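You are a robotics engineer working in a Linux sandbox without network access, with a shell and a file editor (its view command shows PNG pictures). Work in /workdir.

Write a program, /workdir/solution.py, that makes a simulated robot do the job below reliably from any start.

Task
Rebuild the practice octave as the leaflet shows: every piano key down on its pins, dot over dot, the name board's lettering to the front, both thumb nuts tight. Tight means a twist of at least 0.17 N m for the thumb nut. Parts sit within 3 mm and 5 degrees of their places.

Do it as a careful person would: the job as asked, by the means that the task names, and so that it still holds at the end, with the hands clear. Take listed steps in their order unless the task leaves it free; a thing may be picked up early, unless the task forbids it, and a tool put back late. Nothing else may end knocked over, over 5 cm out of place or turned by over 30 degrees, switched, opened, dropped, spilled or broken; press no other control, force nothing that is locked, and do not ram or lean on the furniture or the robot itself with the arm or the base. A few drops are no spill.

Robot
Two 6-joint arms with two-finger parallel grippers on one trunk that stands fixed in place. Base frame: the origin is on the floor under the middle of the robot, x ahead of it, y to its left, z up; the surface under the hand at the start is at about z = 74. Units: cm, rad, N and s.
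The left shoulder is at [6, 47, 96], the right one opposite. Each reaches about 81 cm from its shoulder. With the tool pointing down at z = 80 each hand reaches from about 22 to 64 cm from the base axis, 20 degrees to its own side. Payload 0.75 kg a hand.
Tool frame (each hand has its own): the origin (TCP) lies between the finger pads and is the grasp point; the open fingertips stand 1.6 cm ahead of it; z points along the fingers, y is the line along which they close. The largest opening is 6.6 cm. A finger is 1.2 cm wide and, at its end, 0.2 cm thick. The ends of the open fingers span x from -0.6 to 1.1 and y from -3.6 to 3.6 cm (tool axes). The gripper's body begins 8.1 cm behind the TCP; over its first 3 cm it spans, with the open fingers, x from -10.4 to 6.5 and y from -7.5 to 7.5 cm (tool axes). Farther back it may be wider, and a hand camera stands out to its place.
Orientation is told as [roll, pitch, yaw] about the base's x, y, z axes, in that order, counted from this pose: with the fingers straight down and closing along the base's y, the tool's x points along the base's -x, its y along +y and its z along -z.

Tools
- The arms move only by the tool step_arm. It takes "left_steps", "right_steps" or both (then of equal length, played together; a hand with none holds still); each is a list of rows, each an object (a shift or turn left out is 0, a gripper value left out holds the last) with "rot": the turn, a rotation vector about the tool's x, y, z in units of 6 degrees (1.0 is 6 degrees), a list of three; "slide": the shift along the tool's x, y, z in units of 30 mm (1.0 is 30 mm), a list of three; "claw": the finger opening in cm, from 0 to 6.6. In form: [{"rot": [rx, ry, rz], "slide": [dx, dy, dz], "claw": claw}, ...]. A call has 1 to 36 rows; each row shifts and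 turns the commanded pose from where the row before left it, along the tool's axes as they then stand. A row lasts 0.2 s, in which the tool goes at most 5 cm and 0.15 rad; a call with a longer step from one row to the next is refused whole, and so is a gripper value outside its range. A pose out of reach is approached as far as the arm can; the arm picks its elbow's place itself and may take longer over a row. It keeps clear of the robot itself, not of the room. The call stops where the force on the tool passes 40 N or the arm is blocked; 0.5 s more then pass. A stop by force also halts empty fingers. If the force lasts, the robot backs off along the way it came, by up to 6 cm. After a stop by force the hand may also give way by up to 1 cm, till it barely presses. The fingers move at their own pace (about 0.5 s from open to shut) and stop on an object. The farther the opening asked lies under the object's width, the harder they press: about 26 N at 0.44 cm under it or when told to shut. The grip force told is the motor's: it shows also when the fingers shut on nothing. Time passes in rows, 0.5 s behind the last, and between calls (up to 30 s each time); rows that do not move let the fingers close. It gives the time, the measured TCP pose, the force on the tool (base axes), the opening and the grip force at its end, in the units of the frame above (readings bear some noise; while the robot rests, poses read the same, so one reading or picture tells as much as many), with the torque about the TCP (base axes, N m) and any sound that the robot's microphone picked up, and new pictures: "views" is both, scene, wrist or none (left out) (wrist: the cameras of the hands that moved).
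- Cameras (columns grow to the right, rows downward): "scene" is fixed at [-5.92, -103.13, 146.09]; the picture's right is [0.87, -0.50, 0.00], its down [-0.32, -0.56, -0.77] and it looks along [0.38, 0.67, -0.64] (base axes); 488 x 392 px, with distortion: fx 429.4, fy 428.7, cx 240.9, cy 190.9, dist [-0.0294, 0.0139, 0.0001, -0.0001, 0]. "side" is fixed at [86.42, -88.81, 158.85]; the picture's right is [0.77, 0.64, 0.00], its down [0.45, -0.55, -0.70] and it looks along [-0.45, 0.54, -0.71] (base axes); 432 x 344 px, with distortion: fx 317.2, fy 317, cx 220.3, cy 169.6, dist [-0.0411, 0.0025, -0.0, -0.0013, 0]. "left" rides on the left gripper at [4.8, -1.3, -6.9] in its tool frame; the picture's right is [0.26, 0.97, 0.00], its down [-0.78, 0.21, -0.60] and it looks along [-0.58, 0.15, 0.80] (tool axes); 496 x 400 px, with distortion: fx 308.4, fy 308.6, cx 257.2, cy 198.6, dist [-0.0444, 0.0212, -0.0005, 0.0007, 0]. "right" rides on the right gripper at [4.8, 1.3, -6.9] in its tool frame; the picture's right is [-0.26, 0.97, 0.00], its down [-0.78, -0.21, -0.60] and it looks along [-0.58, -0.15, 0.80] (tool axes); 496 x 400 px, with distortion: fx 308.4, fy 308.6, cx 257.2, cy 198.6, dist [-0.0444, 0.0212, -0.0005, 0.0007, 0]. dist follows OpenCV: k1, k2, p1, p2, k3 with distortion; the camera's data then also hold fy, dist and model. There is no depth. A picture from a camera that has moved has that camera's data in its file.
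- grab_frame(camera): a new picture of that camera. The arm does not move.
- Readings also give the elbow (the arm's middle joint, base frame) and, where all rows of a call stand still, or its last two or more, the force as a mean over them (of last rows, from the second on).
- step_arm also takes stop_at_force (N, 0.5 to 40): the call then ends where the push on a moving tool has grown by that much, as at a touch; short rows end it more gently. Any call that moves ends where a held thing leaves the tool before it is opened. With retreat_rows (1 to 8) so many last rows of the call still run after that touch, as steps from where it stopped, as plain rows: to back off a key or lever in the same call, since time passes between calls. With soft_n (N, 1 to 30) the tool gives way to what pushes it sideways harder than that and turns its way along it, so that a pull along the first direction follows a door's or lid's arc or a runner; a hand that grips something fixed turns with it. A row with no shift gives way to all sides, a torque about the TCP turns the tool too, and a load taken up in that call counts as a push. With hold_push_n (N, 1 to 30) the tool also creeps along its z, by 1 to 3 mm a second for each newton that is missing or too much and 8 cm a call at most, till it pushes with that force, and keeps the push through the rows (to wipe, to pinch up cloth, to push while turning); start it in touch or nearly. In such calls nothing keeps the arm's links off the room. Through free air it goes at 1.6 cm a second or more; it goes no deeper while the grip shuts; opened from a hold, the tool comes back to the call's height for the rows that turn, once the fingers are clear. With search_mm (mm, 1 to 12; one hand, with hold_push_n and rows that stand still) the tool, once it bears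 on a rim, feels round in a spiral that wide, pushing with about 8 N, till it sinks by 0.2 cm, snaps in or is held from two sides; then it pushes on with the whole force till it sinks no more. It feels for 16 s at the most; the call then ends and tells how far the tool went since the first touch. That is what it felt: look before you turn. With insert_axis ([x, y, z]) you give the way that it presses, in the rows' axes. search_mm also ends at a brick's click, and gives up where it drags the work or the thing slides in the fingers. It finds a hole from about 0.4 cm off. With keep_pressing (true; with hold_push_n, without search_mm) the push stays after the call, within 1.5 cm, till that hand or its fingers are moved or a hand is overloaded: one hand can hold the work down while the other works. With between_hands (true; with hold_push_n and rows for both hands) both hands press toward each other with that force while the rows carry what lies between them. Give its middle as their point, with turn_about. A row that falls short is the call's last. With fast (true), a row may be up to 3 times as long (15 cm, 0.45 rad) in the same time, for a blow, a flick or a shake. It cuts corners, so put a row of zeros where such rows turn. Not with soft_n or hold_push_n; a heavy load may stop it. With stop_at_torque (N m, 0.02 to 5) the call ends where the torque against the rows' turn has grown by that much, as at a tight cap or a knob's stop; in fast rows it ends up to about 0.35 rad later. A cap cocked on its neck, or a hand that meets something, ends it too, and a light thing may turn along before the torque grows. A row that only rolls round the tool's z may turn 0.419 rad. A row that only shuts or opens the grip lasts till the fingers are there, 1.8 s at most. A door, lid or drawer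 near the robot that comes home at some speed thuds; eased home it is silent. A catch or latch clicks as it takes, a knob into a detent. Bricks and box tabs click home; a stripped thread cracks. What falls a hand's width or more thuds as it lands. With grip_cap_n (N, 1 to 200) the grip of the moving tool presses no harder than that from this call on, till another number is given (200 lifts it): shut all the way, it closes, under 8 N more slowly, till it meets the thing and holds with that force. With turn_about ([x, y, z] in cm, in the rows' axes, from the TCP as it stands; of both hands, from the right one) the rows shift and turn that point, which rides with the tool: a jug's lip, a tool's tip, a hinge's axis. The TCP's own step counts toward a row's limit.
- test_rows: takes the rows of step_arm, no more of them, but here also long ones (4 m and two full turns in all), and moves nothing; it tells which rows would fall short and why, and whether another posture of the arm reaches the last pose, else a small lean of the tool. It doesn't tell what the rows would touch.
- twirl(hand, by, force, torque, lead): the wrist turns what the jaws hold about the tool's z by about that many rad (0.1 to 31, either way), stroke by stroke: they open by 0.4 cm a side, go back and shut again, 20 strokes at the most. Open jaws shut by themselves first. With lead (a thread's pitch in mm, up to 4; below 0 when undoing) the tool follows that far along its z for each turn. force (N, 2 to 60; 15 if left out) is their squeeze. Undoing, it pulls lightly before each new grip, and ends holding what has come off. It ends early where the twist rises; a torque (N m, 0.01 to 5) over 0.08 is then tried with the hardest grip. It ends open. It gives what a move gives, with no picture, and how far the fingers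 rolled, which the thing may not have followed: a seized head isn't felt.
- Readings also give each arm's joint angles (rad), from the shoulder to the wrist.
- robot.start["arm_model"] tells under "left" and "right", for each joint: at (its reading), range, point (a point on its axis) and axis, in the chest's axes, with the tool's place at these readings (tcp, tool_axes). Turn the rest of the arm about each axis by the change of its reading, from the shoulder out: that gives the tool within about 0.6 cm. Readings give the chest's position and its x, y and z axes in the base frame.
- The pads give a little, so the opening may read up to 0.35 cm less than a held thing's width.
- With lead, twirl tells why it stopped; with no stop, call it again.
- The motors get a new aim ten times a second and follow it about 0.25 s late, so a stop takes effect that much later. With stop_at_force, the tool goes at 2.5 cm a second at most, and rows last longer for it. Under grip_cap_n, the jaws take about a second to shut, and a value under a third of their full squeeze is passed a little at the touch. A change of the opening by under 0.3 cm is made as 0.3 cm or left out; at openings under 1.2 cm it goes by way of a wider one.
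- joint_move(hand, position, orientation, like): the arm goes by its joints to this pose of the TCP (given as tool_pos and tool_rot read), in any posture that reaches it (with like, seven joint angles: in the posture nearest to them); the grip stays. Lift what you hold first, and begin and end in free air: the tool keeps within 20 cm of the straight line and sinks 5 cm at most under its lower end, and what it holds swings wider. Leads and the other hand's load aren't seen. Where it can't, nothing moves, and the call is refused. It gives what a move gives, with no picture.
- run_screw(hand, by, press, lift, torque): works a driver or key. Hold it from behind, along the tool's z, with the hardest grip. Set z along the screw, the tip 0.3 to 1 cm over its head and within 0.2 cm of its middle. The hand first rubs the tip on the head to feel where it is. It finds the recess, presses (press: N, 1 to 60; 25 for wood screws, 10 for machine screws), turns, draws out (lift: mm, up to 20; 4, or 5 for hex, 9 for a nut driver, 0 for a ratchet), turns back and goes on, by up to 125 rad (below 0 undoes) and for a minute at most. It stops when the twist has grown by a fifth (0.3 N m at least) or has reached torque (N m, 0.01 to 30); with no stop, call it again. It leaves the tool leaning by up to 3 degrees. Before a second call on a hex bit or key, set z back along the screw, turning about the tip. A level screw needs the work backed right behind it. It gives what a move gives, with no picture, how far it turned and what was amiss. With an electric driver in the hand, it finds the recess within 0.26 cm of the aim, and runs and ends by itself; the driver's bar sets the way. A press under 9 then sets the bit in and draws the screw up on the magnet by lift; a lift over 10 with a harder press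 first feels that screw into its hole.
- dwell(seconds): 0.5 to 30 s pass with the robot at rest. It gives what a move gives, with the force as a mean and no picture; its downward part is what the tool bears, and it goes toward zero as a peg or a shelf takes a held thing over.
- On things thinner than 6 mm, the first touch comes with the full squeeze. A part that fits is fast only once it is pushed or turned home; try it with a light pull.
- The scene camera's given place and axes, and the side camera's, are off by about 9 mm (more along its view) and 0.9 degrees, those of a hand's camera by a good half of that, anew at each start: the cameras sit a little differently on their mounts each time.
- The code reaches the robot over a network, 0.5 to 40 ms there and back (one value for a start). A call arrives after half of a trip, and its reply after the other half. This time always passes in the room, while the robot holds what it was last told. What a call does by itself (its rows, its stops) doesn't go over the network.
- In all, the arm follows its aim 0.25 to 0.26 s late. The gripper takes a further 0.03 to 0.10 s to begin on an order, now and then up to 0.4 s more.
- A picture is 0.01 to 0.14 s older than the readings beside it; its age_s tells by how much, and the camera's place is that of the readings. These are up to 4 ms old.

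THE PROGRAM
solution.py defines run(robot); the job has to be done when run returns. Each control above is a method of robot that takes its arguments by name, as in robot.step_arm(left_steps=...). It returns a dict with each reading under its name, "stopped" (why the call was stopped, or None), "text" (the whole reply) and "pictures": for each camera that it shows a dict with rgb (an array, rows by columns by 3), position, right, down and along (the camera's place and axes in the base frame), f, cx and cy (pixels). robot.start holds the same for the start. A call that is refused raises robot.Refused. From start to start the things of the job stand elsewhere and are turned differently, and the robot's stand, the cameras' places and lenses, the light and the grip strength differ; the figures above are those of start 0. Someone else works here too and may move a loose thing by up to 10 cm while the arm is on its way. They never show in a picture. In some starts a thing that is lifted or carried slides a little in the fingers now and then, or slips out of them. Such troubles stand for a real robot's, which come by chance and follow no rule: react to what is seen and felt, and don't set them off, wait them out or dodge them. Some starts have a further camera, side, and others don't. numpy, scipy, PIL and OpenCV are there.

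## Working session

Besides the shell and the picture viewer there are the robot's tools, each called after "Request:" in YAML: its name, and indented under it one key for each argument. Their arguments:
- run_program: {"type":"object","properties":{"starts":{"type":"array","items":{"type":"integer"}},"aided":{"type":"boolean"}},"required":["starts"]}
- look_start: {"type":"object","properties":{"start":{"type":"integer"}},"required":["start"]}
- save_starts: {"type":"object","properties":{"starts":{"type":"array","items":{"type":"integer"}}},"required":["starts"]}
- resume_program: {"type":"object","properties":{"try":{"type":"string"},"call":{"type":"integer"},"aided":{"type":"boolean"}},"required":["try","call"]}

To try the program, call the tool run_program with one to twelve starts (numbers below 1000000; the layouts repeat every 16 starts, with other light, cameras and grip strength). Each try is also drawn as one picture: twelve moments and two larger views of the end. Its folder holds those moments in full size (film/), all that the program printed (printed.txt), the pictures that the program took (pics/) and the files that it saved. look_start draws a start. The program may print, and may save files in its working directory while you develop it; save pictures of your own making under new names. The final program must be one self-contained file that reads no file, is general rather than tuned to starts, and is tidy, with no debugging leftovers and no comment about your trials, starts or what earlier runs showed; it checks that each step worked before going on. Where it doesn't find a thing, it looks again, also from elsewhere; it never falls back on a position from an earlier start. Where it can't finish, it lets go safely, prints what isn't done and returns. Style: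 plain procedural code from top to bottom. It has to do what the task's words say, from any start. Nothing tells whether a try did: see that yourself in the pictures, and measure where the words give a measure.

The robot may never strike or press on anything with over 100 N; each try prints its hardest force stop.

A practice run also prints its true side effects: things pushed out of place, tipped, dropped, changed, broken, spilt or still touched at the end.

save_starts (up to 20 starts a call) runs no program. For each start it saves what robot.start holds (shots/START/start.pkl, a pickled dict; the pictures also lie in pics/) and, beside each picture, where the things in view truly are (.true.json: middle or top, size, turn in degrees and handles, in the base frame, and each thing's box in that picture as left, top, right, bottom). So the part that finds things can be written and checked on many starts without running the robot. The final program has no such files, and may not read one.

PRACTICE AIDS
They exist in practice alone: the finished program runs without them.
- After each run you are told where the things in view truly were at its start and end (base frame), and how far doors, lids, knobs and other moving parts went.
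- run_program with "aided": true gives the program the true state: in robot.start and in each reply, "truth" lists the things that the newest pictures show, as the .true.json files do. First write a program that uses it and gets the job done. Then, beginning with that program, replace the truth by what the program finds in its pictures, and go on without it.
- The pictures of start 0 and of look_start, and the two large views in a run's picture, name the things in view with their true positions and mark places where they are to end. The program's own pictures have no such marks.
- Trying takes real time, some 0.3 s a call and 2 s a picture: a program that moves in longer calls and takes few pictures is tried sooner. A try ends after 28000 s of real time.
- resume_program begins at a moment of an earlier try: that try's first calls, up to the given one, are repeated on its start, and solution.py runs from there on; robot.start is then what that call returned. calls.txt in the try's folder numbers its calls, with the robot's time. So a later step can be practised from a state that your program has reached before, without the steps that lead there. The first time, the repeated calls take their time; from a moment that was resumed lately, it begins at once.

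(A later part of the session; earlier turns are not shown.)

```bash
cd /workdir; cat src/b_fing.py src/c_vis.py src/d_arm.py
```

```text
def finger_solids(opening, margin=0.0):
    """The two tapered fingers in the tool's frame, grown by a margin."""
    solids = []
    for side in (1, -1):
        tip = itertools.product((-0.204 - margin, 0.803 + margin), (-0.006 - margin, 0.162 + margin), (1.627 + margin,))
        root = itertools.product((-2.452 - margin, 2.027 + margin), (0.622 - margin, 2.949 + margin), (-4.6,))
        solids.append(solid([(x, side * (opening / 2 + y), z) for x, y, z in (*tip, *root)], "finger"))
    return solids


@functools.lru_cache
def finger_mask(opening):
    """What the fingers and their rounded roots hide from the hand's camera."""
    profile = ((2.1, -4.3), (2.9, -4.7), (3.25, -5.4), (3.1, -6.4), (-2.6, -4.3), (-3.2, -6.4))
    roots = [solid([(x, side * (opening / 2 + y), z) for x, z in profile for y in (0.55, 3.1)], "finger")
             for side in (1, -1)]
    return shape(finger_solids(opening, 0.05) + roots)


# ---------------------------------------------------------------- matching shapes to pictures

GLEAM = np.array([0.6, 0.6, 0.45])  # how much brighter or darker polished brass may look


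def to_pixels(picture, flat):
    """Pixels of points on the camera's plane z = 1."""
    x, y = flat[..., 0], flat[..., 1]
    k1, k2, p1, p2, k3 = picture.get("dist", np.zeros(5))
    r = np.minimum(x * x + y * y, 2.5)
    scale = 1 + r * (k1 + r * (k2 + r * k3))
    column = picture["f"] * (x * scale + 2 * p1 * x * y + p2 * (r + 2 * x * x)) + picture["cx"]
    row = picture.get("fy", picture["f"]) * (y * scale + p1 * (r + 2 * y * y) + 2 * p2 * x * y) + picture["cy"]
    return column.astype(np.float32), row.astype(np.float32)


def colours_at(picture, flat):
    """Colours at a two-dimensional array of such points, and which of them lie in the picture."""
    column, row = to_pixels(picture, flat)
    height, width = picture["rgb"].shape[:2]
    inside = (column > 2) & (column < width - 3) & (row > 2) & (row < height - 3)
    return cv2.remap(picture["rgb"].astype(np.float32), column, row, cv2.INTER_LINEAR), inside


def cast(bodies, flat):
    """Depth, paint, face normal and body of what each ray meets first; bodies are (shape, pose in camera)."""
    corners = np.concatenate([apply(a, form.corners) for form, a in bodies])
    planes = np.concatenate([form.planes @ inverse(a) for form, a in bodies])
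    paints = np.concatenate([form.paint for form, a in bodies])
    owners = np.concatenate([np.full(len(form.paint), n) for n, (form, a) in enumerate(bodies)])
    outline = corners[..., :2] / np.maximum(corners[..., 2:], 1e-3)
    crosses = (corners[..., 2].min(1) < 1e-3)[:, None]
    low, high = np.where(crosses, -9, outline.min(1)), np.where(crosses, 9, outline.max(1))
    near = ((flat[:, :1] > low[:, 0]) & (flat[:, :1] < high[:, 0])
            & (flat[:, 1:] > low[:, 1]) & (flat[:, 1:] < high[:, 1]))
    ray, item = np.nonzero(near)
    tested = planes[item]
    slope = tested[..., 0] * flat[ray, :1] + tested[..., 1] * flat[ray, 1:] + tested[..., 2]
    depth = -tested[..., 3] / np.where(np.abs(slope) < 1e-9, 1e-9, slope)
    entries = np.where(slope < 0, depth, -np.inf)
    entry, face = entries.max(1), entries.argmax(1)
    hits = np.flatnonzero((entry > 0) & (entry < np.where(slope >= 0, depth, np.inf).min(1)))
    hits = hits[np.argsort(entry[hits])]
    hits = hits[np.unique(ray[hits], return_index=True)[1]]
    met = Record(depth=np.full(len(flat), 999.0), paint=np.full(len(flat), PAINT["table"]),
                 normal=np.zeros((len(flat), 3)), body=np.full(len(flat), -1))
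    met.depth[ray[hits]], met.paint[ray[hits]] = entry[hits], paints[item[hits]]
    met.normal[ray[hits]], met.body[ray[hits]] = tested[hits, face[hits], :3], owners[item[hits]]
    return met


def edge_points(form, a, spacing):
    """Points in the camera's frame along those edges of a shape that face it, evenly spaced in the picture."""
    facing = form.faces @ inverse(a)[:, 3] > 0
    chosen = np.flatnonzero(np.where(form.sharp, facing.any(1), facing[:, 0] != facing[:, 1]))
    ends = apply(a, form.ends[chosen])
    walls = np.array([[1, 0, 0.9], [-1, 0, 0.9], [0, 1, 0.72], [0, -1, 0.72], [0, 0, 1]])
    first, last = ends[:, 0] @ walls.T - 0.2, ends[:, 1] @ walls.T - 0.2
    crossing = first / np.where(np.abs(first - last) < 1e-9, 1e-9, first - last)
    begin = np.where(first < 0, np.where(last < 0, 2, crossing), 0).max(1)
    end = np.where(last < 0, crossing, 1).min(1)
    kept = begin < end
    chosen, ends, begin, end = chosen[kept], ends[kept], begin[kept], end[kept]
    along = ends[:, 1] - ends[:, 0]
    p, q = ends[:, 0] + begin[:, None] * along, ends[:, 0] + end[:, None] * along
    span = q[:, :2] / q[:, 2:] - p[:, :2] / p[:, 2:]
    length = np.linalg.norm(span, axis=1)
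    counts = (np.minimum(2 * length / spacing, length / spacing + 1.5) + (chosen * 0.618) % 1).astype(int)
    edge = np.repeat(np.arange(len(counts)), counts)
    share = (np.arange(len(edge)) - np.repeat(np.cumsum(counts) - counts, counts) + 0.5) / counts[edge]
    share = share * p[edge, 2] / (share * p[edge, 2] + (1 - share) * q[edge, 2])
    across = np.c_[-span[edge, 1], span[edge, 0]] / length[edge, None]
    return p[edge] + share[:, None] * (q - p)[edge], across, chosen[edge]


def find_edges(picture, bodies, sought, reach, up, spacing=6.0, masks=()):
    """For points on the visible edges of the sought bodies: the likeliest edges in the picture across them."""
    pixel = 1 / picture["f"]
    found = [edge_points(*bodies[n], spacing * pixel) for n in sought]
    points, across, edge = (np.concatenate(column) for column in zip(*found))
    body = np.concatenate([np.full(len(item[0]), n) for n, item in zip(sought, found)])
    flat, count = points[:, :2] / points[:, 2:], len(points)
    met = cast(bodies, np.concatenate([flat - 1.6 * pixel * across, flat + 1.6 * pixel * across, flat]))
    one, two = slice(0, count), slice(count, 2 * count)
    paints = LOG_PAINTS[met.paint]
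    aslant = np.where(met.body < 0, 0, 1 - np.clip(met.normal @ up, 0, 1))
    paints -= (0.29 * aslant * (paints.mean(1) - 3.3))[:, None]
    change = paints[two] - paints[one]
    shines = (met.paint[one] == PAINT["brass"]) != (met.paint[two] == PAINT["brass"])
    differs = (np.abs(change).max(1) > 0.2) | shines
    bends = (met.normal[one] * met.normal[two]).sum(1) < 0.75
    steps = np.abs(met.depth[one] - met.depth[two]) > 0.04 * points[:, 2]
    keep = (met.depth[2 * count:] > points[:, 2] - 0.08) & (differs | bends | steps)
    keep &= (met.body[one] == body) | (met.body[two] == body)
    if len(masks):
        keep &= cast(masks, flat).depth > points[:, 2]
    change = change[keep]
    seen = Record(points=points[keep], across=across[keep], flat=flat[keep], body=body[keep], edge=edge[keep],
                  clear=differs[keep], outline=(met.body[one] != met.body[two])[keep], inside=np.zeros(keep.sum(), bool),
                  offsets=np.zeros((keep.sum(), 4)), odds=np.zeros((keep.sum(), 4)))
    if not keep.any():
        return seen

    stations = np.arange(-reach - 3, reach + 4)
    line = seen.flat[:, None] + stations[:, None] * pixel * seen.across[:, None]
    sideways = (seen.across[:, ::-1] * [pixel, -pixel])[:, None]
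    profile, inside = colours_at(picture, line)
    for side in (-1.3, 1.3):
        profile += colours_at(picture, line + side * sideways)[0]
    profile /= 3
    slope = np.linalg.norm(profile[:, 4:-2] - profile[:, 2:-4], axis=2)
    logs = np.log(profile + 15)
    step = (logs[:, 5:-1] + logs[:, 6:] - logs[:, 1:-5] - logs[:, :-6]) / 2
    miss = step - change[:, None]
    spread = (0.22 ** 2 * np.ones((3, 3)) + 0.06 ** 2 * np.eye(3) + 0.35 ** 2 * change[:, :, None] * change[:, None, :]
              + shines[keep, None, None] * (np.outer(GLEAM, GLEAM) + 0.1 ** 2 * np.eye(3)))
    likeness = np.exp(-0.4 * np.einsum("nsi,nij,nsj->ns", miss, np.linalg.inv(spread), miss, optimize=True))
    contrast = (slope / (profile[:, 3:-3].mean(2) + 25)) ** 2
    odds = (likeness + 0.01) * contrast / (contrast + 0.2 ** 2) * (inside[:, :-6] & inside[:, 6:])
    odds[:, 1:-1] *= (slope[:, 1:-1] >= slope[:, :-2]) & (slope[:, 1:-1] > slope[:, 2:])
    best = 1 + np.argsort(-odds[:, 1:-1], axis=1)[:, :4]
    before, peak, after = (np.take_along_axis(slope, best + k, 1) for k in (-1, 0, 1))
    seen.offsets = best - reach + np.clip(0.5 * (after - before) / (np.abs(2 * peak - before - after) + 1e-6), -1, 1)
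    seen.odds = np.take_along_axis(odds, best, 1) * np.where(seen.clear, 1.0, 0.35)[:, None]
    seen.inside = inside[:, reach] & inside[:, reach + 6]
    return seen


def assign(seen, moved, blur):
    """Residuals and weights of edge points that have moved so many pixels, for a given uncertainty."""
    miss = seen.offsets - moved[:, None]
    odds = seen.odds * np.exp(-0.5 * (miss / blur) ** 2)
    total = odds.sum(1) + 1e-9
    return (odds * miss).sum(1) / total, total / (total + 0.08)


def edge_jacobian(points, across, focal, a):
    """Pixels across the edges per unit of a twist in the frame a (a pose in the camera's frame)."""
    slope = focal * np.c_[across, -(across * points[:, :2]).sum(1) / points[:, 2]] / points[:, 2:]
    return np.c_[slope @ a[:3, :3], np.cross(points - a[:3, 3], slope) @ a[:3, :3]]


# ---------------------------------------------------------------- the arms

UPPER_ARM, FOREARM, HAND, ELBOW_LEAN = 30.594, 30.0, 20.0, 0.1974
REACH = UPPER_ARM + FOREARM - 0.15
JOINT_LOW = np.array([-2.0, -1.2, 0.0, -2.2, 0.25, -3.0])
JOINT_HIGH = np.array([2.0, 1.21, 2.9, 2.2, 2.15, 3.0])
FRICTION = np.array([0.0026, 0.005, 0.0068, 0.0018, 0.0026, 0.0024])
TOUCH = 4.0  # N; friction alone shows less than this upward


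def tool_poses(arm, q):
    """Tool poses for rows of six joint angles."""
    upper, fore = q[:, 1] + ELBOW_LEAN, q[:, 1] + q[:, 2]
    out = UPPER_ARM * np.sin(upper) + FOREARM * np.sin(fore)
    wrist = np.c_[out * np.cos(q[:, 0]), out * np.sin(q[:, 0]), UPPER_ARM * np.cos(upper) + FOREARM * np.cos(fore)]
    poses = np.tile(np.eye(4), (len(q), 1, 1))
    poses[:, :3, :3] = (Rotation.from_euler("ZY", np.c_[q[:, 0], fore]) * Rotation.from_euler("ZYZ", q[:, 3:])).as_matrix()
    poses[:, :3, 3] = arm.shoulder + wrist + HAND * poses[:, :3, 2]
    return poses


def wrists(arm, poses):
    return poses[:, :3, 3] - HAND * poses[:, :3, 2] - arm.shoulder


def joints_for(arm, poses):
    """Joint angles for these tool poses; a wrist that is too far out is drawn in."""
    poses = np.reshape(poses, (-1, 4, 4))
    wrist = wrists(arm, poses)
    span = np.clip(np.linalg.norm(wrist, axis=1), 1.0, UPPER_ARM + FOREARM - 0.01)
    line = np.arctan2(np.hypot(wrist[:, 0], wrist[:, 1]), wrist[:, 2])
    upper = line - np.arccos((span ** 2 + UPPER_ARM ** 2 - FOREARM ** 2) / (2 * span * UPPER_ARM))
    fore = line + np.arccos((span ** 2 + FOREARM ** 2 - UPPER_ARM ** 2) / (2 * span * FOREARM))
    heading = np.arctan2(wrist[:, 1], wrist[:, 0])
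    rest = Rotation.from_euler("ZY", np.c_[heading, fore]).inv().as_matrix() @ poses[:, :3, :3]
    return np.c_[heading, upper - ELBOW_LEAN, fore - upper + ELBOW_LEAN, np.arctan2(rest[:, 1, 2], rest[:, 0, 2]),
                 np.arccos(np.clip(rest[:, 2, 2], -1, 1)), np.arctan2(rest[:, 2, 1], -rest[:, 2, 0])]


def spare_reach(arm, poses):
    """How many cm each pose lies inside the arm's reach; below zero where a joint cannot take it."""
    poses = np.reshape(poses, (-1, 4, 4))
    q = joints_for(arm, poses) - arm.offsets
    room = np.minimum(q - JOINT_LOW, JOINT_HIGH - q).min(1)
    return np.minimum(REACH - np.linalg.norm(wrists(arm, poses), axis=1), 40 * room)


def hand_pose(position, yaw=0.0, pitch=0.0, roll=0.0):
    return pose(position, Rotation.from_euler("xyz", [roll, pitch, yaw]).as_matrix() @ DOWN)


def lean_and_yaw(arm, a):
    """A tool pose as a lean from straight down and a yaw, the latter counted as the wrist is wound."""
    axis = np.cross(-Z, a[:3, 2])
    lean = axis / max(norm(axis), 1e-9) * np.arctan2(norm(axis), -a[2, 2])
    upright = turn(-lean) @ a[:3, :3] @ DOWN
    q = joints_for(arm, a)[0]
    wound = q[0] - q[5] - q[3] * np.cos(q[4])
    return lean, wound + (np.arctan2(upright[1, 0], upright[0, 0]) - wound + np.pi) % (2 * np.pi) - np.pi


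def route(arm, stations, pace=1.0):
    """Poses, one a row, on straight lines through the stations."""
    poses = []
    for a, b in zip(stations, stations[1:]):
        (lean, yaw), (next_lean, next_yaw) = lean_and_yaw(arm, a), lean_and_yaw(arm, b)
        angle = np.hypot(norm(next_lean - lean), next_yaw - yaw)
        count = int(max(norm(b[:3, 3] - a[:3, 3]) / 3.6, angle / 0.115) / pace) + 1
        for share in np.arange(1, count + 1) / count:
            matrix = turn(lean + share * (next_lean - lean)) @ turn(Z * (yaw + share * (next_yaw - yaw))) @ DOWN
            poses.append(pose(a[:3, 3] + share * (b[:3, 3] - a[:3, 3]), matrix))
    return np.array(poses)


def sag(q):
    """How far the arm's own weight draws each joint past its aim."""
    fore = q[:, 1] + q[:, 2]
    hand = np.sin(fore) * np.cos(q[:, 4]) + np.cos(fore) * np.sin(q[:, 4]) * np.cos(q[:, 3])
    levers = np.c_[np.sin(q[:, 1] + ELBOW_LEAN), np.sin(fore), hand]
    return levers @ np.array([[0, 0.0163, 0, 0, 0, 0], [0, 0.0149, 0.0063, 0, 0, 0], [0, 0.0044, 0.0065, 0, 0, 0]])


def make_arm(reply, side):
    """offsets are the errors of the joints' readings; trim is what the last picture added to them."""
    shoulder = np.add(reply["chest position"], reply["arm_model"][side]["point"][1])
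    return Record(side=side, sign=1 if side == "left" else -1, shoulder=shoulder, offsets=np.zeros(6), trim=np.eye(4),
                  aim=None, mount=None, held=None)


def other_arm(bench, arm):
    return bench.arms[bench.arms[0] is arm]


def read_arms(bench, reply):
    """Takes in the readings of a reply; arm.pose is where the tool truly is, as far as is known."""
    bench.reply = reply
    for arm in bench.arms:
        roll, pitch, yaw = reply[arm.side + "_tool_rot"]
        arm.read = hand_pose(reply[arm.side + "_tool_pos"], yaw, pitch, roll)
        arm.joints = joints_for(arm, arm.read)[0]
        arm.pose = arm.trim @ tool_poses(arm, arm.joints[None] + arm.offsets)[0]
        arm.opening = max(reply[arm.side + "_grip_width"], 0.0)
        if arm.aim is None:
            arm.aim = tool_poses(arm, arm.joints - sag(arm.joints[None]))[0]
        if arm.held:
            arm.held.pose = arm.pose @ arm.held.grip


def rows_to(arm, aims):
    """Rows that take the commanded pose through the aims."""
    rows = []
    for aim in aims:
        whole = untwist(inverse(arm.aim) @ aim)
        for left in range(int(max(norm(whole[:3]) / 4.9, norm(whole[3:]) / 0.147)) + 1, 0, -1):
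            step = untwist(inverse(arm.aim) @ aim) / left
            rows.append({"slide": (step[:3] / 3).tolist(), "rot": (step[3:] / np.radians(6)).tolist()})
            arm.aim = arm.aim @ twist(step)
    return rows


def play(bench, arm, rows, **options):
    """Plays rows; tells whether they ran to their end."""
    for first in range(0, len(rows), 36):
        try:
            read_arms(bench, bench.robot.step_arm(**{arm.side + "_steps": rows[first:first + 36]}, **options))
        except bench.robot.Refused as refusal:
            arm.aim = arm.read
            raise Setback(f"the robot refused a move: {refusal}")
        if bench.reply["stopped"]:
            arm.aim = arm.read
        check_grips(bench)
        if bench.reply["stopped"]:
            return False
    return True


def check_grips(bench):
    for arm in bench.arms:
        part = arm.held
        if part and arm.opening < 0.45 * part.width:
            arm.held = part.holder = None
            lose(part)
            raise Setback(f"the {part.name} slipped out of the hand")


def bearing(bench, arm):
    """How hard the hand bears down on something."""
    return bench.reply[arm.side + "_contact_force"][2]


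def move(bench, arm, *stations, claw=None, pace=1.0, free=True, **options):
    """Moves through true tool poses and tells whether nothing stopped it.

    Each joint is led by its sag and its friction, and the latter is taken back at the end. After a move
    through free air, what is left of the error corrects the idea of where the commanded pose lies.
    """
    path = inverse(arm.trim) @ np.array([arm.pose, *route(arm, [arm.pose, *stations], pace)])
    q = joints_for(arm, path) - arm.offsets
    droop = sag(q[1:])
    friction = FRICTION + 0.63 * np.abs(droop) * (np.arange(6) == 1)
    led = q[1:] - droop + friction * np.clip(np.diff(q, axis=0) / 0.001, -1, 1)
    rows = rows_to(arm, tool_poses(arm, np.vstack([led, led[-1], led[-1], q[-1] - droop[-1]])))
    if claw is not None:
        rows[0]["claw"] = claw
    ended = play(bench, arm, rows, **options)
    if ended and free and bearing(bench, arm) < TOUCH:
        error = gap(tool_poses(arm, q[-1:])[0], arm.read)
        size = np.abs(error / np.repeat([0.2, 0.006], 3)).max()
        arm.aim = nudged(arm.aim, error * (1 - 0.7 / max(size, 1)))
    return ended


def arrive(bench, arm, target, within=0.08, **options):
    """Moves to a pose in free air, and again till it is met; tells how far off it stays."""
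    touches = 0
    for _ in range(4):
        ended = move(bench, arm, target, **options)
        touches += max(bearing(bench, arm) // TOUCH, 0)
        if not ended or touches > 1:
            raise Setback("the hand met something")
        error = gap(target, arm.pose)
        miss = max(norm(error[:2]), abs(error[2]) / 2.2, 12 * norm(error[3:]))
        if miss < within:
            break
    return miss


def set_fingers(bench, arm, opening):
    play(bench, arm, [{"claw": float(np.clip(opening, 0, 6.6))}])
```

```bash
cd /workdir; cat src/e_fit.py src/f_find.py src/g_survey.py
```

```text
# ---------------------------------------------------------------- fitting cameras and things to pictures

WIDE = ((40, 18), (28, 12), (18, 7), (10, 4), (6, 2), (4, 1))  # pixels: how far to seek edges, and how sure they are
MEDIUM, FINE = WIDE[2:], WIDE[4:]
OFFSET_SPREAD = np.array([0.025, 0.012, 0.012, 0.05, 0.02, 0.03])
CAMERA_SPREAD = np.array([0.15, 0.15, 0.15, 0.004, 0.004, 0.004])


def lying(a, shift, yaw):
    """The spread of the pose a where it can only slide and turn on a level top."""
    upward = np.arange(3) == np.abs(a[2, :3]).argmax()
    return np.r_[np.where(upward, 1e-3, shift), np.where(upward, yaw, 1e-4)]


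def take_shot(bench, arm):
    """The picture of this hand's camera in the last reply."""
    other = other_arm(bench, arm)
    return Record(picture=bench.reply["pictures"][arm.side], arm=arm, joints=arm.joints, opening=arm.opening,
                  fingers=finger_mask(arm.opening), other=(other.opening, other.pose), slack=np.zeros(6))


def camera_pose(shot):
    return tool_poses(shot.arm, shot.joints[None] + shot.arm.offsets)[0] @ shot.arm.mount @ twist(shot.slack)


def masks_in(shot):
    """The fingers of both hands, as shapes and poses in the camera's frame."""
    opening, a = shot.other
    return [(shot.fingers, inverse(shot.arm.mount)), (finger_mask(round(opening, 1)), inverse(camera_pose(shot)) @ a)]


def camera_jacobian(shot):
    """The camera's twist per unit of each joint's offset."""
    poses = tool_poses(shot.arm, shot.joints + shot.arm.offsets + 1e-4 * np.eye(7, 6, -1)) @ shot.arm.mount
    return np.array([untwist(inverse(poses[0]) @ a) for a in poses[1:]]).T / 1e-4


def in_view(form, a):
    corners = apply(a, list(itertools.product(*zip(form.low, form.high))))
    walls = np.array([[1, 0, 0.9], [-1, 0, 0.9], [0, 1, 0.72], [0, -1, 0.72]])
    return (corners @ walls.T > 0).any(0).all()


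def bodies_in(shot, things):
    """Those of the things that may show in a shot, and their shapes and poses in the camera's frame."""
    view = inverse(camera_pose(shot))
    placed = {thing: inverse(shot.arm.mount) @ thing.grip if thing.holder is shot.arm else view @ thing.pose
              for thing in things if thing.pose is not None}
    shown = [thing for thing, a in placed.items() if in_view(thing.form, a)]
    return shown, [(thing.form, placed[thing]) for thing in shown]


def refine(shots, things, spreads, schedule, arms=(), slack=CAMERA_SPREAD):
    """Shifts the cameras, the things named in spreads and the arms' joint offsets till the edges match.

    Gives for each thing the number of its clear edge points, and the share of them that were found,
    lengthwise or crosswise, whichever is less. Fitted parts go and count with the frame.
    """
    unknowns = [*arms, *shots, *spreads]
    columns = {unknown: np.arange(6) + 6 * n for n, unknown in enumerate(unknowns)}
    firmness = np.concatenate([OFFSET_SPREAD] * len(arms) + [slack] * len(shots) + list(spreads.values())) ** -2.0
    strayed = np.concatenate([arm.offsets for arm in arms] + [shot.slack for shot in shots] + [np.zeros(6)] * len(spreads))
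    leaders = {thing: thing.base if thing.base in things and thing not in spreads else thing for thing in things}
    for reach, blur in schedule:
        terms = []
        for shot in shots:
            shown, bodies = bodies_in(shot, things)
            if not shown:
                continue
            seen = find_edges(shot.picture, bodies, range(len(bodies)), reach, camera_pose(shot)[2, :3], masks=masks_in(shot))
            focal = shot.picture["f"]
            standing = np.array([thing.holder is not shot.arm for thing in shown])[seen.body, None]
            blocks = {shot: -edge_jacobian(seen.points, seen.across, focal, np.eye(4)) * standing}
            if shot.arm in arms:
                blocks[shot.arm] = blocks[shot] @ camera_jacobian(shot)
            for n, thing in enumerate(shown):
                if thing in spreads:
                    moved = np.array([leaders[other] is thing for other in shown])[seen.body, None]
                    blocks[thing] = edge_jacobian(seen.points, seen.across, focal, bodies[n][1]) * moved
            terms.append((seen, shown, bodies, np.hstack(list(blocks.values())), np.concatenate([columns[k] for k in blocks])))
        step = np.zeros(len(firmness))
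        for spread in np.geomspace(blur, blur / 2, 5):
            normal, pull = np.diag(firmness), -firmness * (strayed + step)
            for seen, shown, bodies, jacobian, where in terms:
                miss, seen.found = assign(seen, jacobian @ step[where], spread)
                weighted = jacobian.T * seen.found / (4 * spread ** 2 + 1)
                normal[np.ix_(where, where)] += weighted @ jacobian
                pull[where] += weighted @ miss
            step += np.linalg.solve(normal, pull)
        strayed += step
        for arm in arms:
            arm.offsets = strayed[columns[arm]]
        for shot in shots:
            shot.slack = strayed[columns[shot]]
        for thing in spreads:
            thing.pose = thing.pose @ twist(step[columns[thing]])
            if thing.holder:
                thing.grip = thing.grip @ twist(step[columns[thing]])
        for thing, leader in leaders.items():
            if leader is not thing:
                thing.pose = leader.pose @ thing.place
    matches = {thing: Record(found=np.zeros(3), sought=np.zeros(3)) for thing in things}
    for seen, shown, bodies, jacobian, where in terms:
        for n, thing in enumerate(shown):
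            own = np.array([thing in (other, leaders[other]) for other in shown])[seen.body] & seen.clear & seen.inside
            ways = edge_jacobian(seen.points[own], seen.across[own], 1, bodies[n][1])[:, :3] ** 2
            ways /= ways.sum(1, keepdims=True)
            matches[thing].found += seen.found[own] @ ways
            matches[thing].sought += ways.sum(0)
    for match in matches.values():
        match.share, match.count = (match.found / (match.sought + 1))[:2].min(), match.sought.sum()
        match.overall = match.found.sum() / (match.count + 8)
        match.good = match.overall > 0.18 and ((match.found + 1) / (match.sought + 3))[:2].min() > 0.2
    return matches


def mount_in(shot):
    """Where the hand's camera sits on the tool, from the fingers' edges in one of its pictures."""
    picture, fingers = shot.picture, shape(finger_solids(shot.opening))
    axes = Rotation.from_matrix(np.array([picture["right"], picture["down"], picture["along"]]).T).as_matrix()
    told = mount = inverse(tool_poses(shot.arm, shot.joints[None])[0]) @ pose(picture["position"], axes)
    firmness = np.diag(0.5 / np.repeat([0.4, 0.01], 3) ** 2)
    for reach, blur in ((45, 20), *WIDE[1:]):
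        seen = find_edges(picture, [(fingers, inverse(mount))], [0], reach, axes[2], 4.0)
        useful = seen.outline & seen.inside & (apply(mount, seen.points)[:, 2] > -3.6)
        jacobian = -edge_jacobian(seen.points, seen.across, picture["f"], np.eye(4))
        strayed, step = untwist(inverse(told) @ mount), np.zeros(6)
        for spread in np.geomspace(blur, blur / 2, 8):
            miss, found = assign(seen, jacobian @ step, spread)
            weighted = jacobian.T * found * useful / (4 * max(spread, 0.7) ** 2)
            step += np.linalg.solve(weighted @ jacobian + firmness, weighted @ miss - firmness @ (strayed + step))
        mount = mount @ twist(step)
    return untwist(mount)


# ---------------------------------------------------------------- finding things on maps seen from above

CELL = 0.3
MAP_XS, MAP_YS = np.arange(-12, 110, CELL), np.arange(-108, 84, CELL)
WORKTOP = ((10, 86), (-84, 60))
TINT_AXES = np.array([[1, 1, 1], [1, -1, 0], [1, 1, -2]], np.float32) / np.array([[3], [1], [2]], np.float32)
TINT_SPREADS = {"table": (0.2, 0.04, 0.03), "white": (0.13, 0.04, 0.06), "black": (0.2, 0.035, 0.035),
                "mahogany": (0.2, 0.08, 0.06), "felt": (0.2, 0.05, 0.04), "wood": (0.14, 0.035, 0.05),
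                "board": (0.17, 0.035, 0.05), "brass": (0.2, 0.04, 0.07)}


def open_pixels(shot):
    """Where a picture is not hidden by the fingers."""
    clear = np.ones(shot.picture["rgb"].shape[:2], np.float32)
    for corners in apply(inverse(shot.arm.mount), shot.fingers.corners):
        flat = corners[:, :2] / np.maximum(corners[:, 2:], 0.3)
        outline = flat * shot.picture["f"] + (shot.picture["cx"], shot.picture["cy"])
        cv2.fillConvexPoly(clear, cv2.convexHull(outline.astype(np.int32)), 0)
    return cv2.erode(clear, np.ones((11, 11)))


def raw_tints(shot):
    """Brightness and two hues of each pixel."""
    return np.log(cv2.GaussianBlur(shot.picture["rgb"].astype(np.float32), (0, 0), 0.7) + 15) @ TINT_AXES.T


def commonest_hue(shots):
    hues = np.concatenate([raw_tints(shot)[open_pixels(shot) > 0][::7, 1:] for shot in shots])
    counts, first, second = np.histogram2d(*hues.T, 100, ((-0.8, 0.2), (-0.4, 0.6)))
    i, j = np.unravel_index(cv2.GaussianBlur(counts, (0, 0), 3).argmax(), counts.shape)
    return np.array([first[i], second[j]]) + 0.005


def tints(shot):
    """The picture's tints, evened out by those of the table in it."""
    tint, table = raw_tints(shot), TINT_AXES @ LOG_PAINTS[PAINT["table"]]
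    levels = tint[(np.abs(tint[..., 1:] - shot.arm.table_hue).max(2) < 0.06) & (open_pixels(shot) > 0), 0]
    return (tint + table - np.r_[np.median(levels) if len(levels) > 500 else table[0], shot.arm.table_hue]).astype(np.float32)


def likeness(tint, paint):
    miss = (tint - TINT_AXES @ LOG_PAINTS[PAINT[paint]]) / TINT_SPREADS.get(paint, (0.2, 0.12, 0.14))
    return (1 / (1 + np.exp(np.minimum(0.5 * (miss ** 2).sum(-1), 30) - 3.5))).astype(np.float32)


def make_maps(shots, layers):
    """For each (height, paint): how much each cell at that height looks like the paint.

    A cell counts as table if any shot shows the table through it.
    """
    total = np.zeros((len(layers), len(MAP_XS), len(MAP_YS)), np.float32)
    weight = total.copy()
    for shot in shots:
        tint, clear, camera = tints(shot), open_pixels(shot), camera_pose(shot)
        alike = {paint: likeness(tint, paint) for paint in {paint for height, paint in layers}}
        near = tuple(slice(*np.searchsorted(axis, (middle - 45, middle + 45))) for axis, middle in zip((MAP_XS, MAP_YS), camera[:2, 3]))
        xs, ys = np.meshgrid(MAP_XS[near[0]], MAP_YS[near[1]], indexing="ij")
        for level in {height for height, paint in layers}:
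            points = apply(inverse(camera), np.dstack([xs, ys, np.full(xs.shape, level)]))
            pixels = to_pixels(shot.picture, points[..., :2] / np.maximum(points[..., 2:], 0.1))
            seen = cv2.remap(clear, *pixels, cv2.INTER_NEAREST)
            steep = seen * ((camera[2, 3] - level) / np.linalg.norm(points, axis=2)) ** 4
            for n, (height, paint) in enumerate(layers):
                if height == level:
                    value = cv2.remap(alike[paint], *pixels, cv2.INTER_LINEAR)
                    if paint == "table":
                        total[n][near] = np.maximum(total[n][near], value * seen)
                        weight[n][near] = np.maximum(weight[n][near], seen)
                    else:
                        total[n][near] += value * steep
                        weight[n][near] += steep
    return (total + 0.004) / (weight + 0.01)


def stencil(form, rest):
    """Points on and around the top of a shape that lies in the pose rest: places, layers on the maps and weights."""
    corners = apply(rest, form.corners.reshape(-1, 3))
    spans = [np.linspace(low + 0.3, high - 0.3, min(int((high - low) / 1.2), 9) * 2 + 3)
             for low, high in zip(corners.min(0)[:2], corners.max(0)[:2])]
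    points = np.array(list(itertools.product(*(np.r_[span[0] - 0.9, span, span[-1] + 0.9] for span in spans))))
    met = cast([(form, pose((0, 0, 9000), DOWN) @ rest)], points * [-1, 1] / (9000 - corners[:, 2].max()))
    inside = met.body == 0
    distance = np.linalg.norm(points[:, None] - points[inside], axis=2)
    heights = np.round((9000 - met.depth[inside][distance.argmin(1)] - 0.2) / 0.6) * 0.6 + 0.2
    around = ~inside & (distance.min(1) > 0.8)
    kept = inside | around
    layers = [(round(height, 1), list(PAINTS)[paint]) for height, paint in zip(heights[kept], met.paint[kept])]
    weights = np.where(inside, 0.65 / inside.sum(), 0.35 / around.sum())
    return Record(points=points[kept], layers=layers, weights=weights[kept].astype(np.float32), rest=rest)


def search(shots, stencils, area, yaws, count):
    """For each stencil the best places in the area, as (score, pose)."""
    layers = sorted({layer for item in stencils for layer in item.layers})
    maps = make_maps(shots, layers)
    within = np.outer(*((axis > low) & (axis < high) for axis, (low, high) in zip((MAP_XS, MAP_YS), area)))
    results = []
    for item in stencils:
        numbers = np.array([layers.index(layer) for layer in item.layers])
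        central = numbers[np.linalg.norm(item.points, axis=1) < 1.3]
        seeds = np.flatnonzero(within & (maps[[n for n in central if layers[n][1] != "table"]].max(0) > 0.41))
        scores = np.zeros((len(yaws), len(seeds)), np.float32)
        for n, yaw in enumerate(yaws):
            rows, columns = np.round(item.points @ turn(Z * yaw)[:2, :2].T / CELL).astype(int).T
            for jump, weight in zip(numbers * within.size + rows * len(MAP_YS) + columns, item.weights):
                scores[n] += weight * maps.ravel()[seeds + jump]
        places = np.c_[MAP_XS[seeds // len(MAP_YS)], MAP_YS[seeds % len(MAP_YS)]]
        best, found = scores.max(0), []
        while len(found) < count and best.any():
            n = best.argmax()
            a = flat_pose(*places[n], 0, yaws[scores[:, n].argmax()])
            found.append((float(best[n]), a @ item.rest))
            best[(np.abs((places - places[n]) @ a[:2, :2]) < item.points.max(0) * [0.8, 1]).all(1)] = 0
        results.append(found)
    return results


# ---------------------------------------------------------------- the first look round

def find_frame(bench, arm, shots, area):
    """Finds the frame in one arm's shots and with it that arm's joint offsets; gives its pose, or None."""
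    frame, pattern = bench.frame, stencil(bench.frame.form, pose(Z * TABLE))
    hits = [(*hit, shot) for shot in shots for hit in search([shot], [pattern], area, np.arange(-0.4, 0.41, 0.04), 1)[0]]
    hits.sort(key=lambda hit: -hit[0])
    for score, frame.pose, first in hits[:4]:
        arm.offsets = np.zeros(6)
        for shot in shots:
            shot.slack = np.zeros(6)
        for chosen in ([first], [hit[2] for hit in hits[:3]], shots):
            match = refine(chosen, [frame], {frame: lying(frame.pose, 10, 0.3)}, WIDE, [arm])[frame]
            if match.share < 0.35:
                break
        else:
            return frame.pose
    return None


def join_arms(bench, seen):
    """Turns each arm about its shoulder till both see the frame in one place."""
    swings = [np.r_[np.cross(Z, a[:3, 3] - arm.shoulder)[:2], 25] for arm, a in zip(bench.arms, seen)]
    apart = gap(*seen)[[0, 1, 5]] * [1, 1, 25]
    angles = np.linalg.lstsq(np.c_[swings[0], -swings[1]], apart, rcond=None)[0]
    for arm, angle in zip(bench.arms, angles):
        arm.offsets = arm.offsets + angle * np.eye(6)[0]
    first = bench.arms[0]
    bench.frame.pose = pose(first.shoulder, turn(Z * angles[0])) @ pose(-first.shoulder) @ seen[0]


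def footprint(form, a, margin=0.0):
    return cv2.convexHull(np.float32([corner[:2] + margin * np.array(side) for corner in apply(a, form.corners.reshape(-1, 3))
                                      for side in ((1, 0), (0, 1), (-1, 0), (0, -1))]))


def top_of(thing):
    return apply(thing.pose, thing.form.corners)[..., 2].max()


def taken(bench, part, a):
    """Whether a good share of the room that the part would fill in the pose a belongs to another thing."""
    own = footprint(part.form, a)
    return any(cv2.intersectConvexConvex(own, footprint(thing.form, thing.pose))[0] > 0.3 * cv2.contourArea(own)
               and top_of(thing) > a[2, 3] + 0.5 for thing in bench.things
               if thing.pose is not None and thing not in (part, bench.platform))


def sample_tints(shots, things, part, points, normal):
    """Tints of points on one face of a part (NaN where hidden), from the shot that shows them best, and how well."""
    best, found = 0, None
    for shot in shots:
        shown, bodies = bodies_in(shot, things)
        if part in shown:
            a = bodies[shown.index(part)][1]
            places = apply(a, points)
            flat = places[:, :2] / np.maximum(places[:, 2:], 0.1)
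            clear = cast(bodies + masks_in(shot), flat).depth > places[:, 2] - 0.3
            clear &= colours_at(shot.picture, flat[None])[1][0]
            middle = places.mean(0)
            size = -(a[:3, :3] @ normal) @ middle / norm(middle) ** 2 * clear.mean() ** 2
            if size > best and clear.mean() > 0.6:
                best, found = size, cv2.remap(tints(shot), *to_pixels(shot.picture, flat[None]), cv2.INTER_LINEAR)[0]
                found[~clear] = np.nan
    return best, found


def dot_name(shots, things, key):
    """Which white key this is, by the colour of its dot; None where the dot does not show."""
    ring = [(-11.17 + 0.55 * np.cos(angle), 0.55 * np.sin(angle), 1.8) for angle in np.arange(18) * np.pi / 9]
    beside = [(x, y, 1.8) for x in (-10.0, -9.7) for y in np.linspace(-0.75, 0.75, 6)]
    size, found = sample_tints(shots, things, key, ring + beside, Z)
    if size < 0.01:
        return None
    dot = found[:18] - np.nanmedian(found[18:], axis=0)
    dot = np.nanmedian(dot[np.argsort(-np.abs(dot).sum(1))[:12]], axis=0)
    known = (LOG_PAINTS[[PAINT[colour] for colour in WHITE_KEYS]] - LOG_PAINTS[PAINT["white"]]) @ TINT_AXES.T
    misses = [min(norm((dot - share * tint) * [0.4, 1, 1]) for share in (0.55, 0.7, 0.85, 1, 1.15)) for tint in known]
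    return list(WHITE_KEYS)[np.argmin(misses)] + " key" if min(misses) < 0.2 else None


def lettered_side(shots, things, board):
    """On which side of its y axis the name board has its gold lettering: 1, -1, or None where neither side shows."""
    sides = []
    for side in (1, -1):
        points = [(x, side * 0.51, z) for x in np.linspace(-4.5, 4.5, 70) for z in np.linspace(1.2, 2.7, 10)]
        size, found = sample_tints(shots, things, board, points, Y * side)
        if size > 0.006:
            low, high = np.nanpercentile(found[:, 2], (20, 92))
            sides.append((size, side if high - low > 0.1 else -side))
    return max(sides)[1] if sides else None


def best_shots(shots, point, count):
    """The shots that have the point nearest and well in view."""
    places = [apply(inverse(camera_pose(shot)), point) for shot in shots]
    costs = [norm(p) + 100 * (np.abs(p[:2]) > p[2] * np.array([0.7, 0.55])).any() for p in places]
    return [shots[n] for n in np.argsort(costs)[:count]]


def try_place(bench, shots, part, a):
    """Fits a part to the shots near the pose a; gives the share of its edges that were found."""
    part.pose = a
    chosen = [Record(**vars(shot)) for shot in best_shots(shots, a[:3, 3], 3)]
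    return refine(chosen, [part, *near(bench, part, 3)], {part: lying(a, 1.0, 0.08)}, WIDE[3:])[part].share


def settle(bench, shots, part, a):
    """The same, with tries farther along the part where the first does not convince, and a cheek block both ways round."""
    best = (-1, a)
    for along in (0, 1.6, -1.6, 3.2, -3.2):
        for yaw in (0, np.pi) if part.kind == "cheek" else (0,):
            share = try_place(bench, shots, part, nudged(a @ pose(X * along), np.r_[0, 0, 0, Z * yaw]))
            best = max(best, (share, part.pose), key=lambda item: item[0])
        if best[0] > 0.42 or part.kind == "nut":
            break
    share, part.pose = best
    return share


def near(bench, part, distance):
    outline = footprint(part.form, part.pose, distance)
    return [thing for thing in bench.things if thing is not part and thing.pose is not None
            and cv2.intersectConvexConvex(outline, footprint(thing.form, thing.pose))[0] > 0]


def locate(bench, shots, area, rests):
    """Seeks the parts whose place is not known; rests(part) gives the ways in which one may lie."""
    kinds = {part.kind: Record(**vars(part)) for part in bench.parts if part.pose is None}
    patterns = [(part, stencil(part.form, rest)) for part in kinds.values() for rest in rests(part)]
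    results = search(shots, [item for part, item in patterns], area, np.arange(0, 2 * np.pi, 0.04), 14)
    hits = [(*hit, model) for (model, item), found in zip(patterns, results) for hit in found if hit[0] > 0.5]
    hits.sort(key=lambda hit: -hit[0])
    for score, a, model in hits + [hit for hit in hits if hit[2].kind == "white"][:8]:
        kin = ("white", "wide") if model.kind in ("white", "wide") else (model.kind,)
        wanted = [part for part in bench.parts if part.pose is None and part.kind in kin]
        if not wanted or taken(bench, model, a):
            continue
        part = wanted[0]
        if len(kin) > 1:
            probe = Record(**vars(model))
            share = settle(bench, shots, probe, a)
            name = dot_name(shots, [probe, *near(bench, probe, 10)], probe)
            named = [key for key in wanted if key.name == name or (name is None and len(wanted) == 1)]
            if not named:
                for key in wanted:
                    key.last_seen = probe.pose if key.last_seen is None and name is None and share > 0.25 else key.last_seen
                continue
            part = named[0]
            a = probe.pose @ pose(Y * (model.tail - part.tail))
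        if settle(bench, shots, part, a) < 0.25 or taken(bench, part, part.pose):
            part.pose = None
        elif part.kind == "name":
            side = lettered_side(shots, [part, *near(bench, part, 10)], part)
            if side is None:
                lose(part)
            elif side < 0:
                part.pose = part.pose @ flat_pose(0, 0, 0, np.pi)
```

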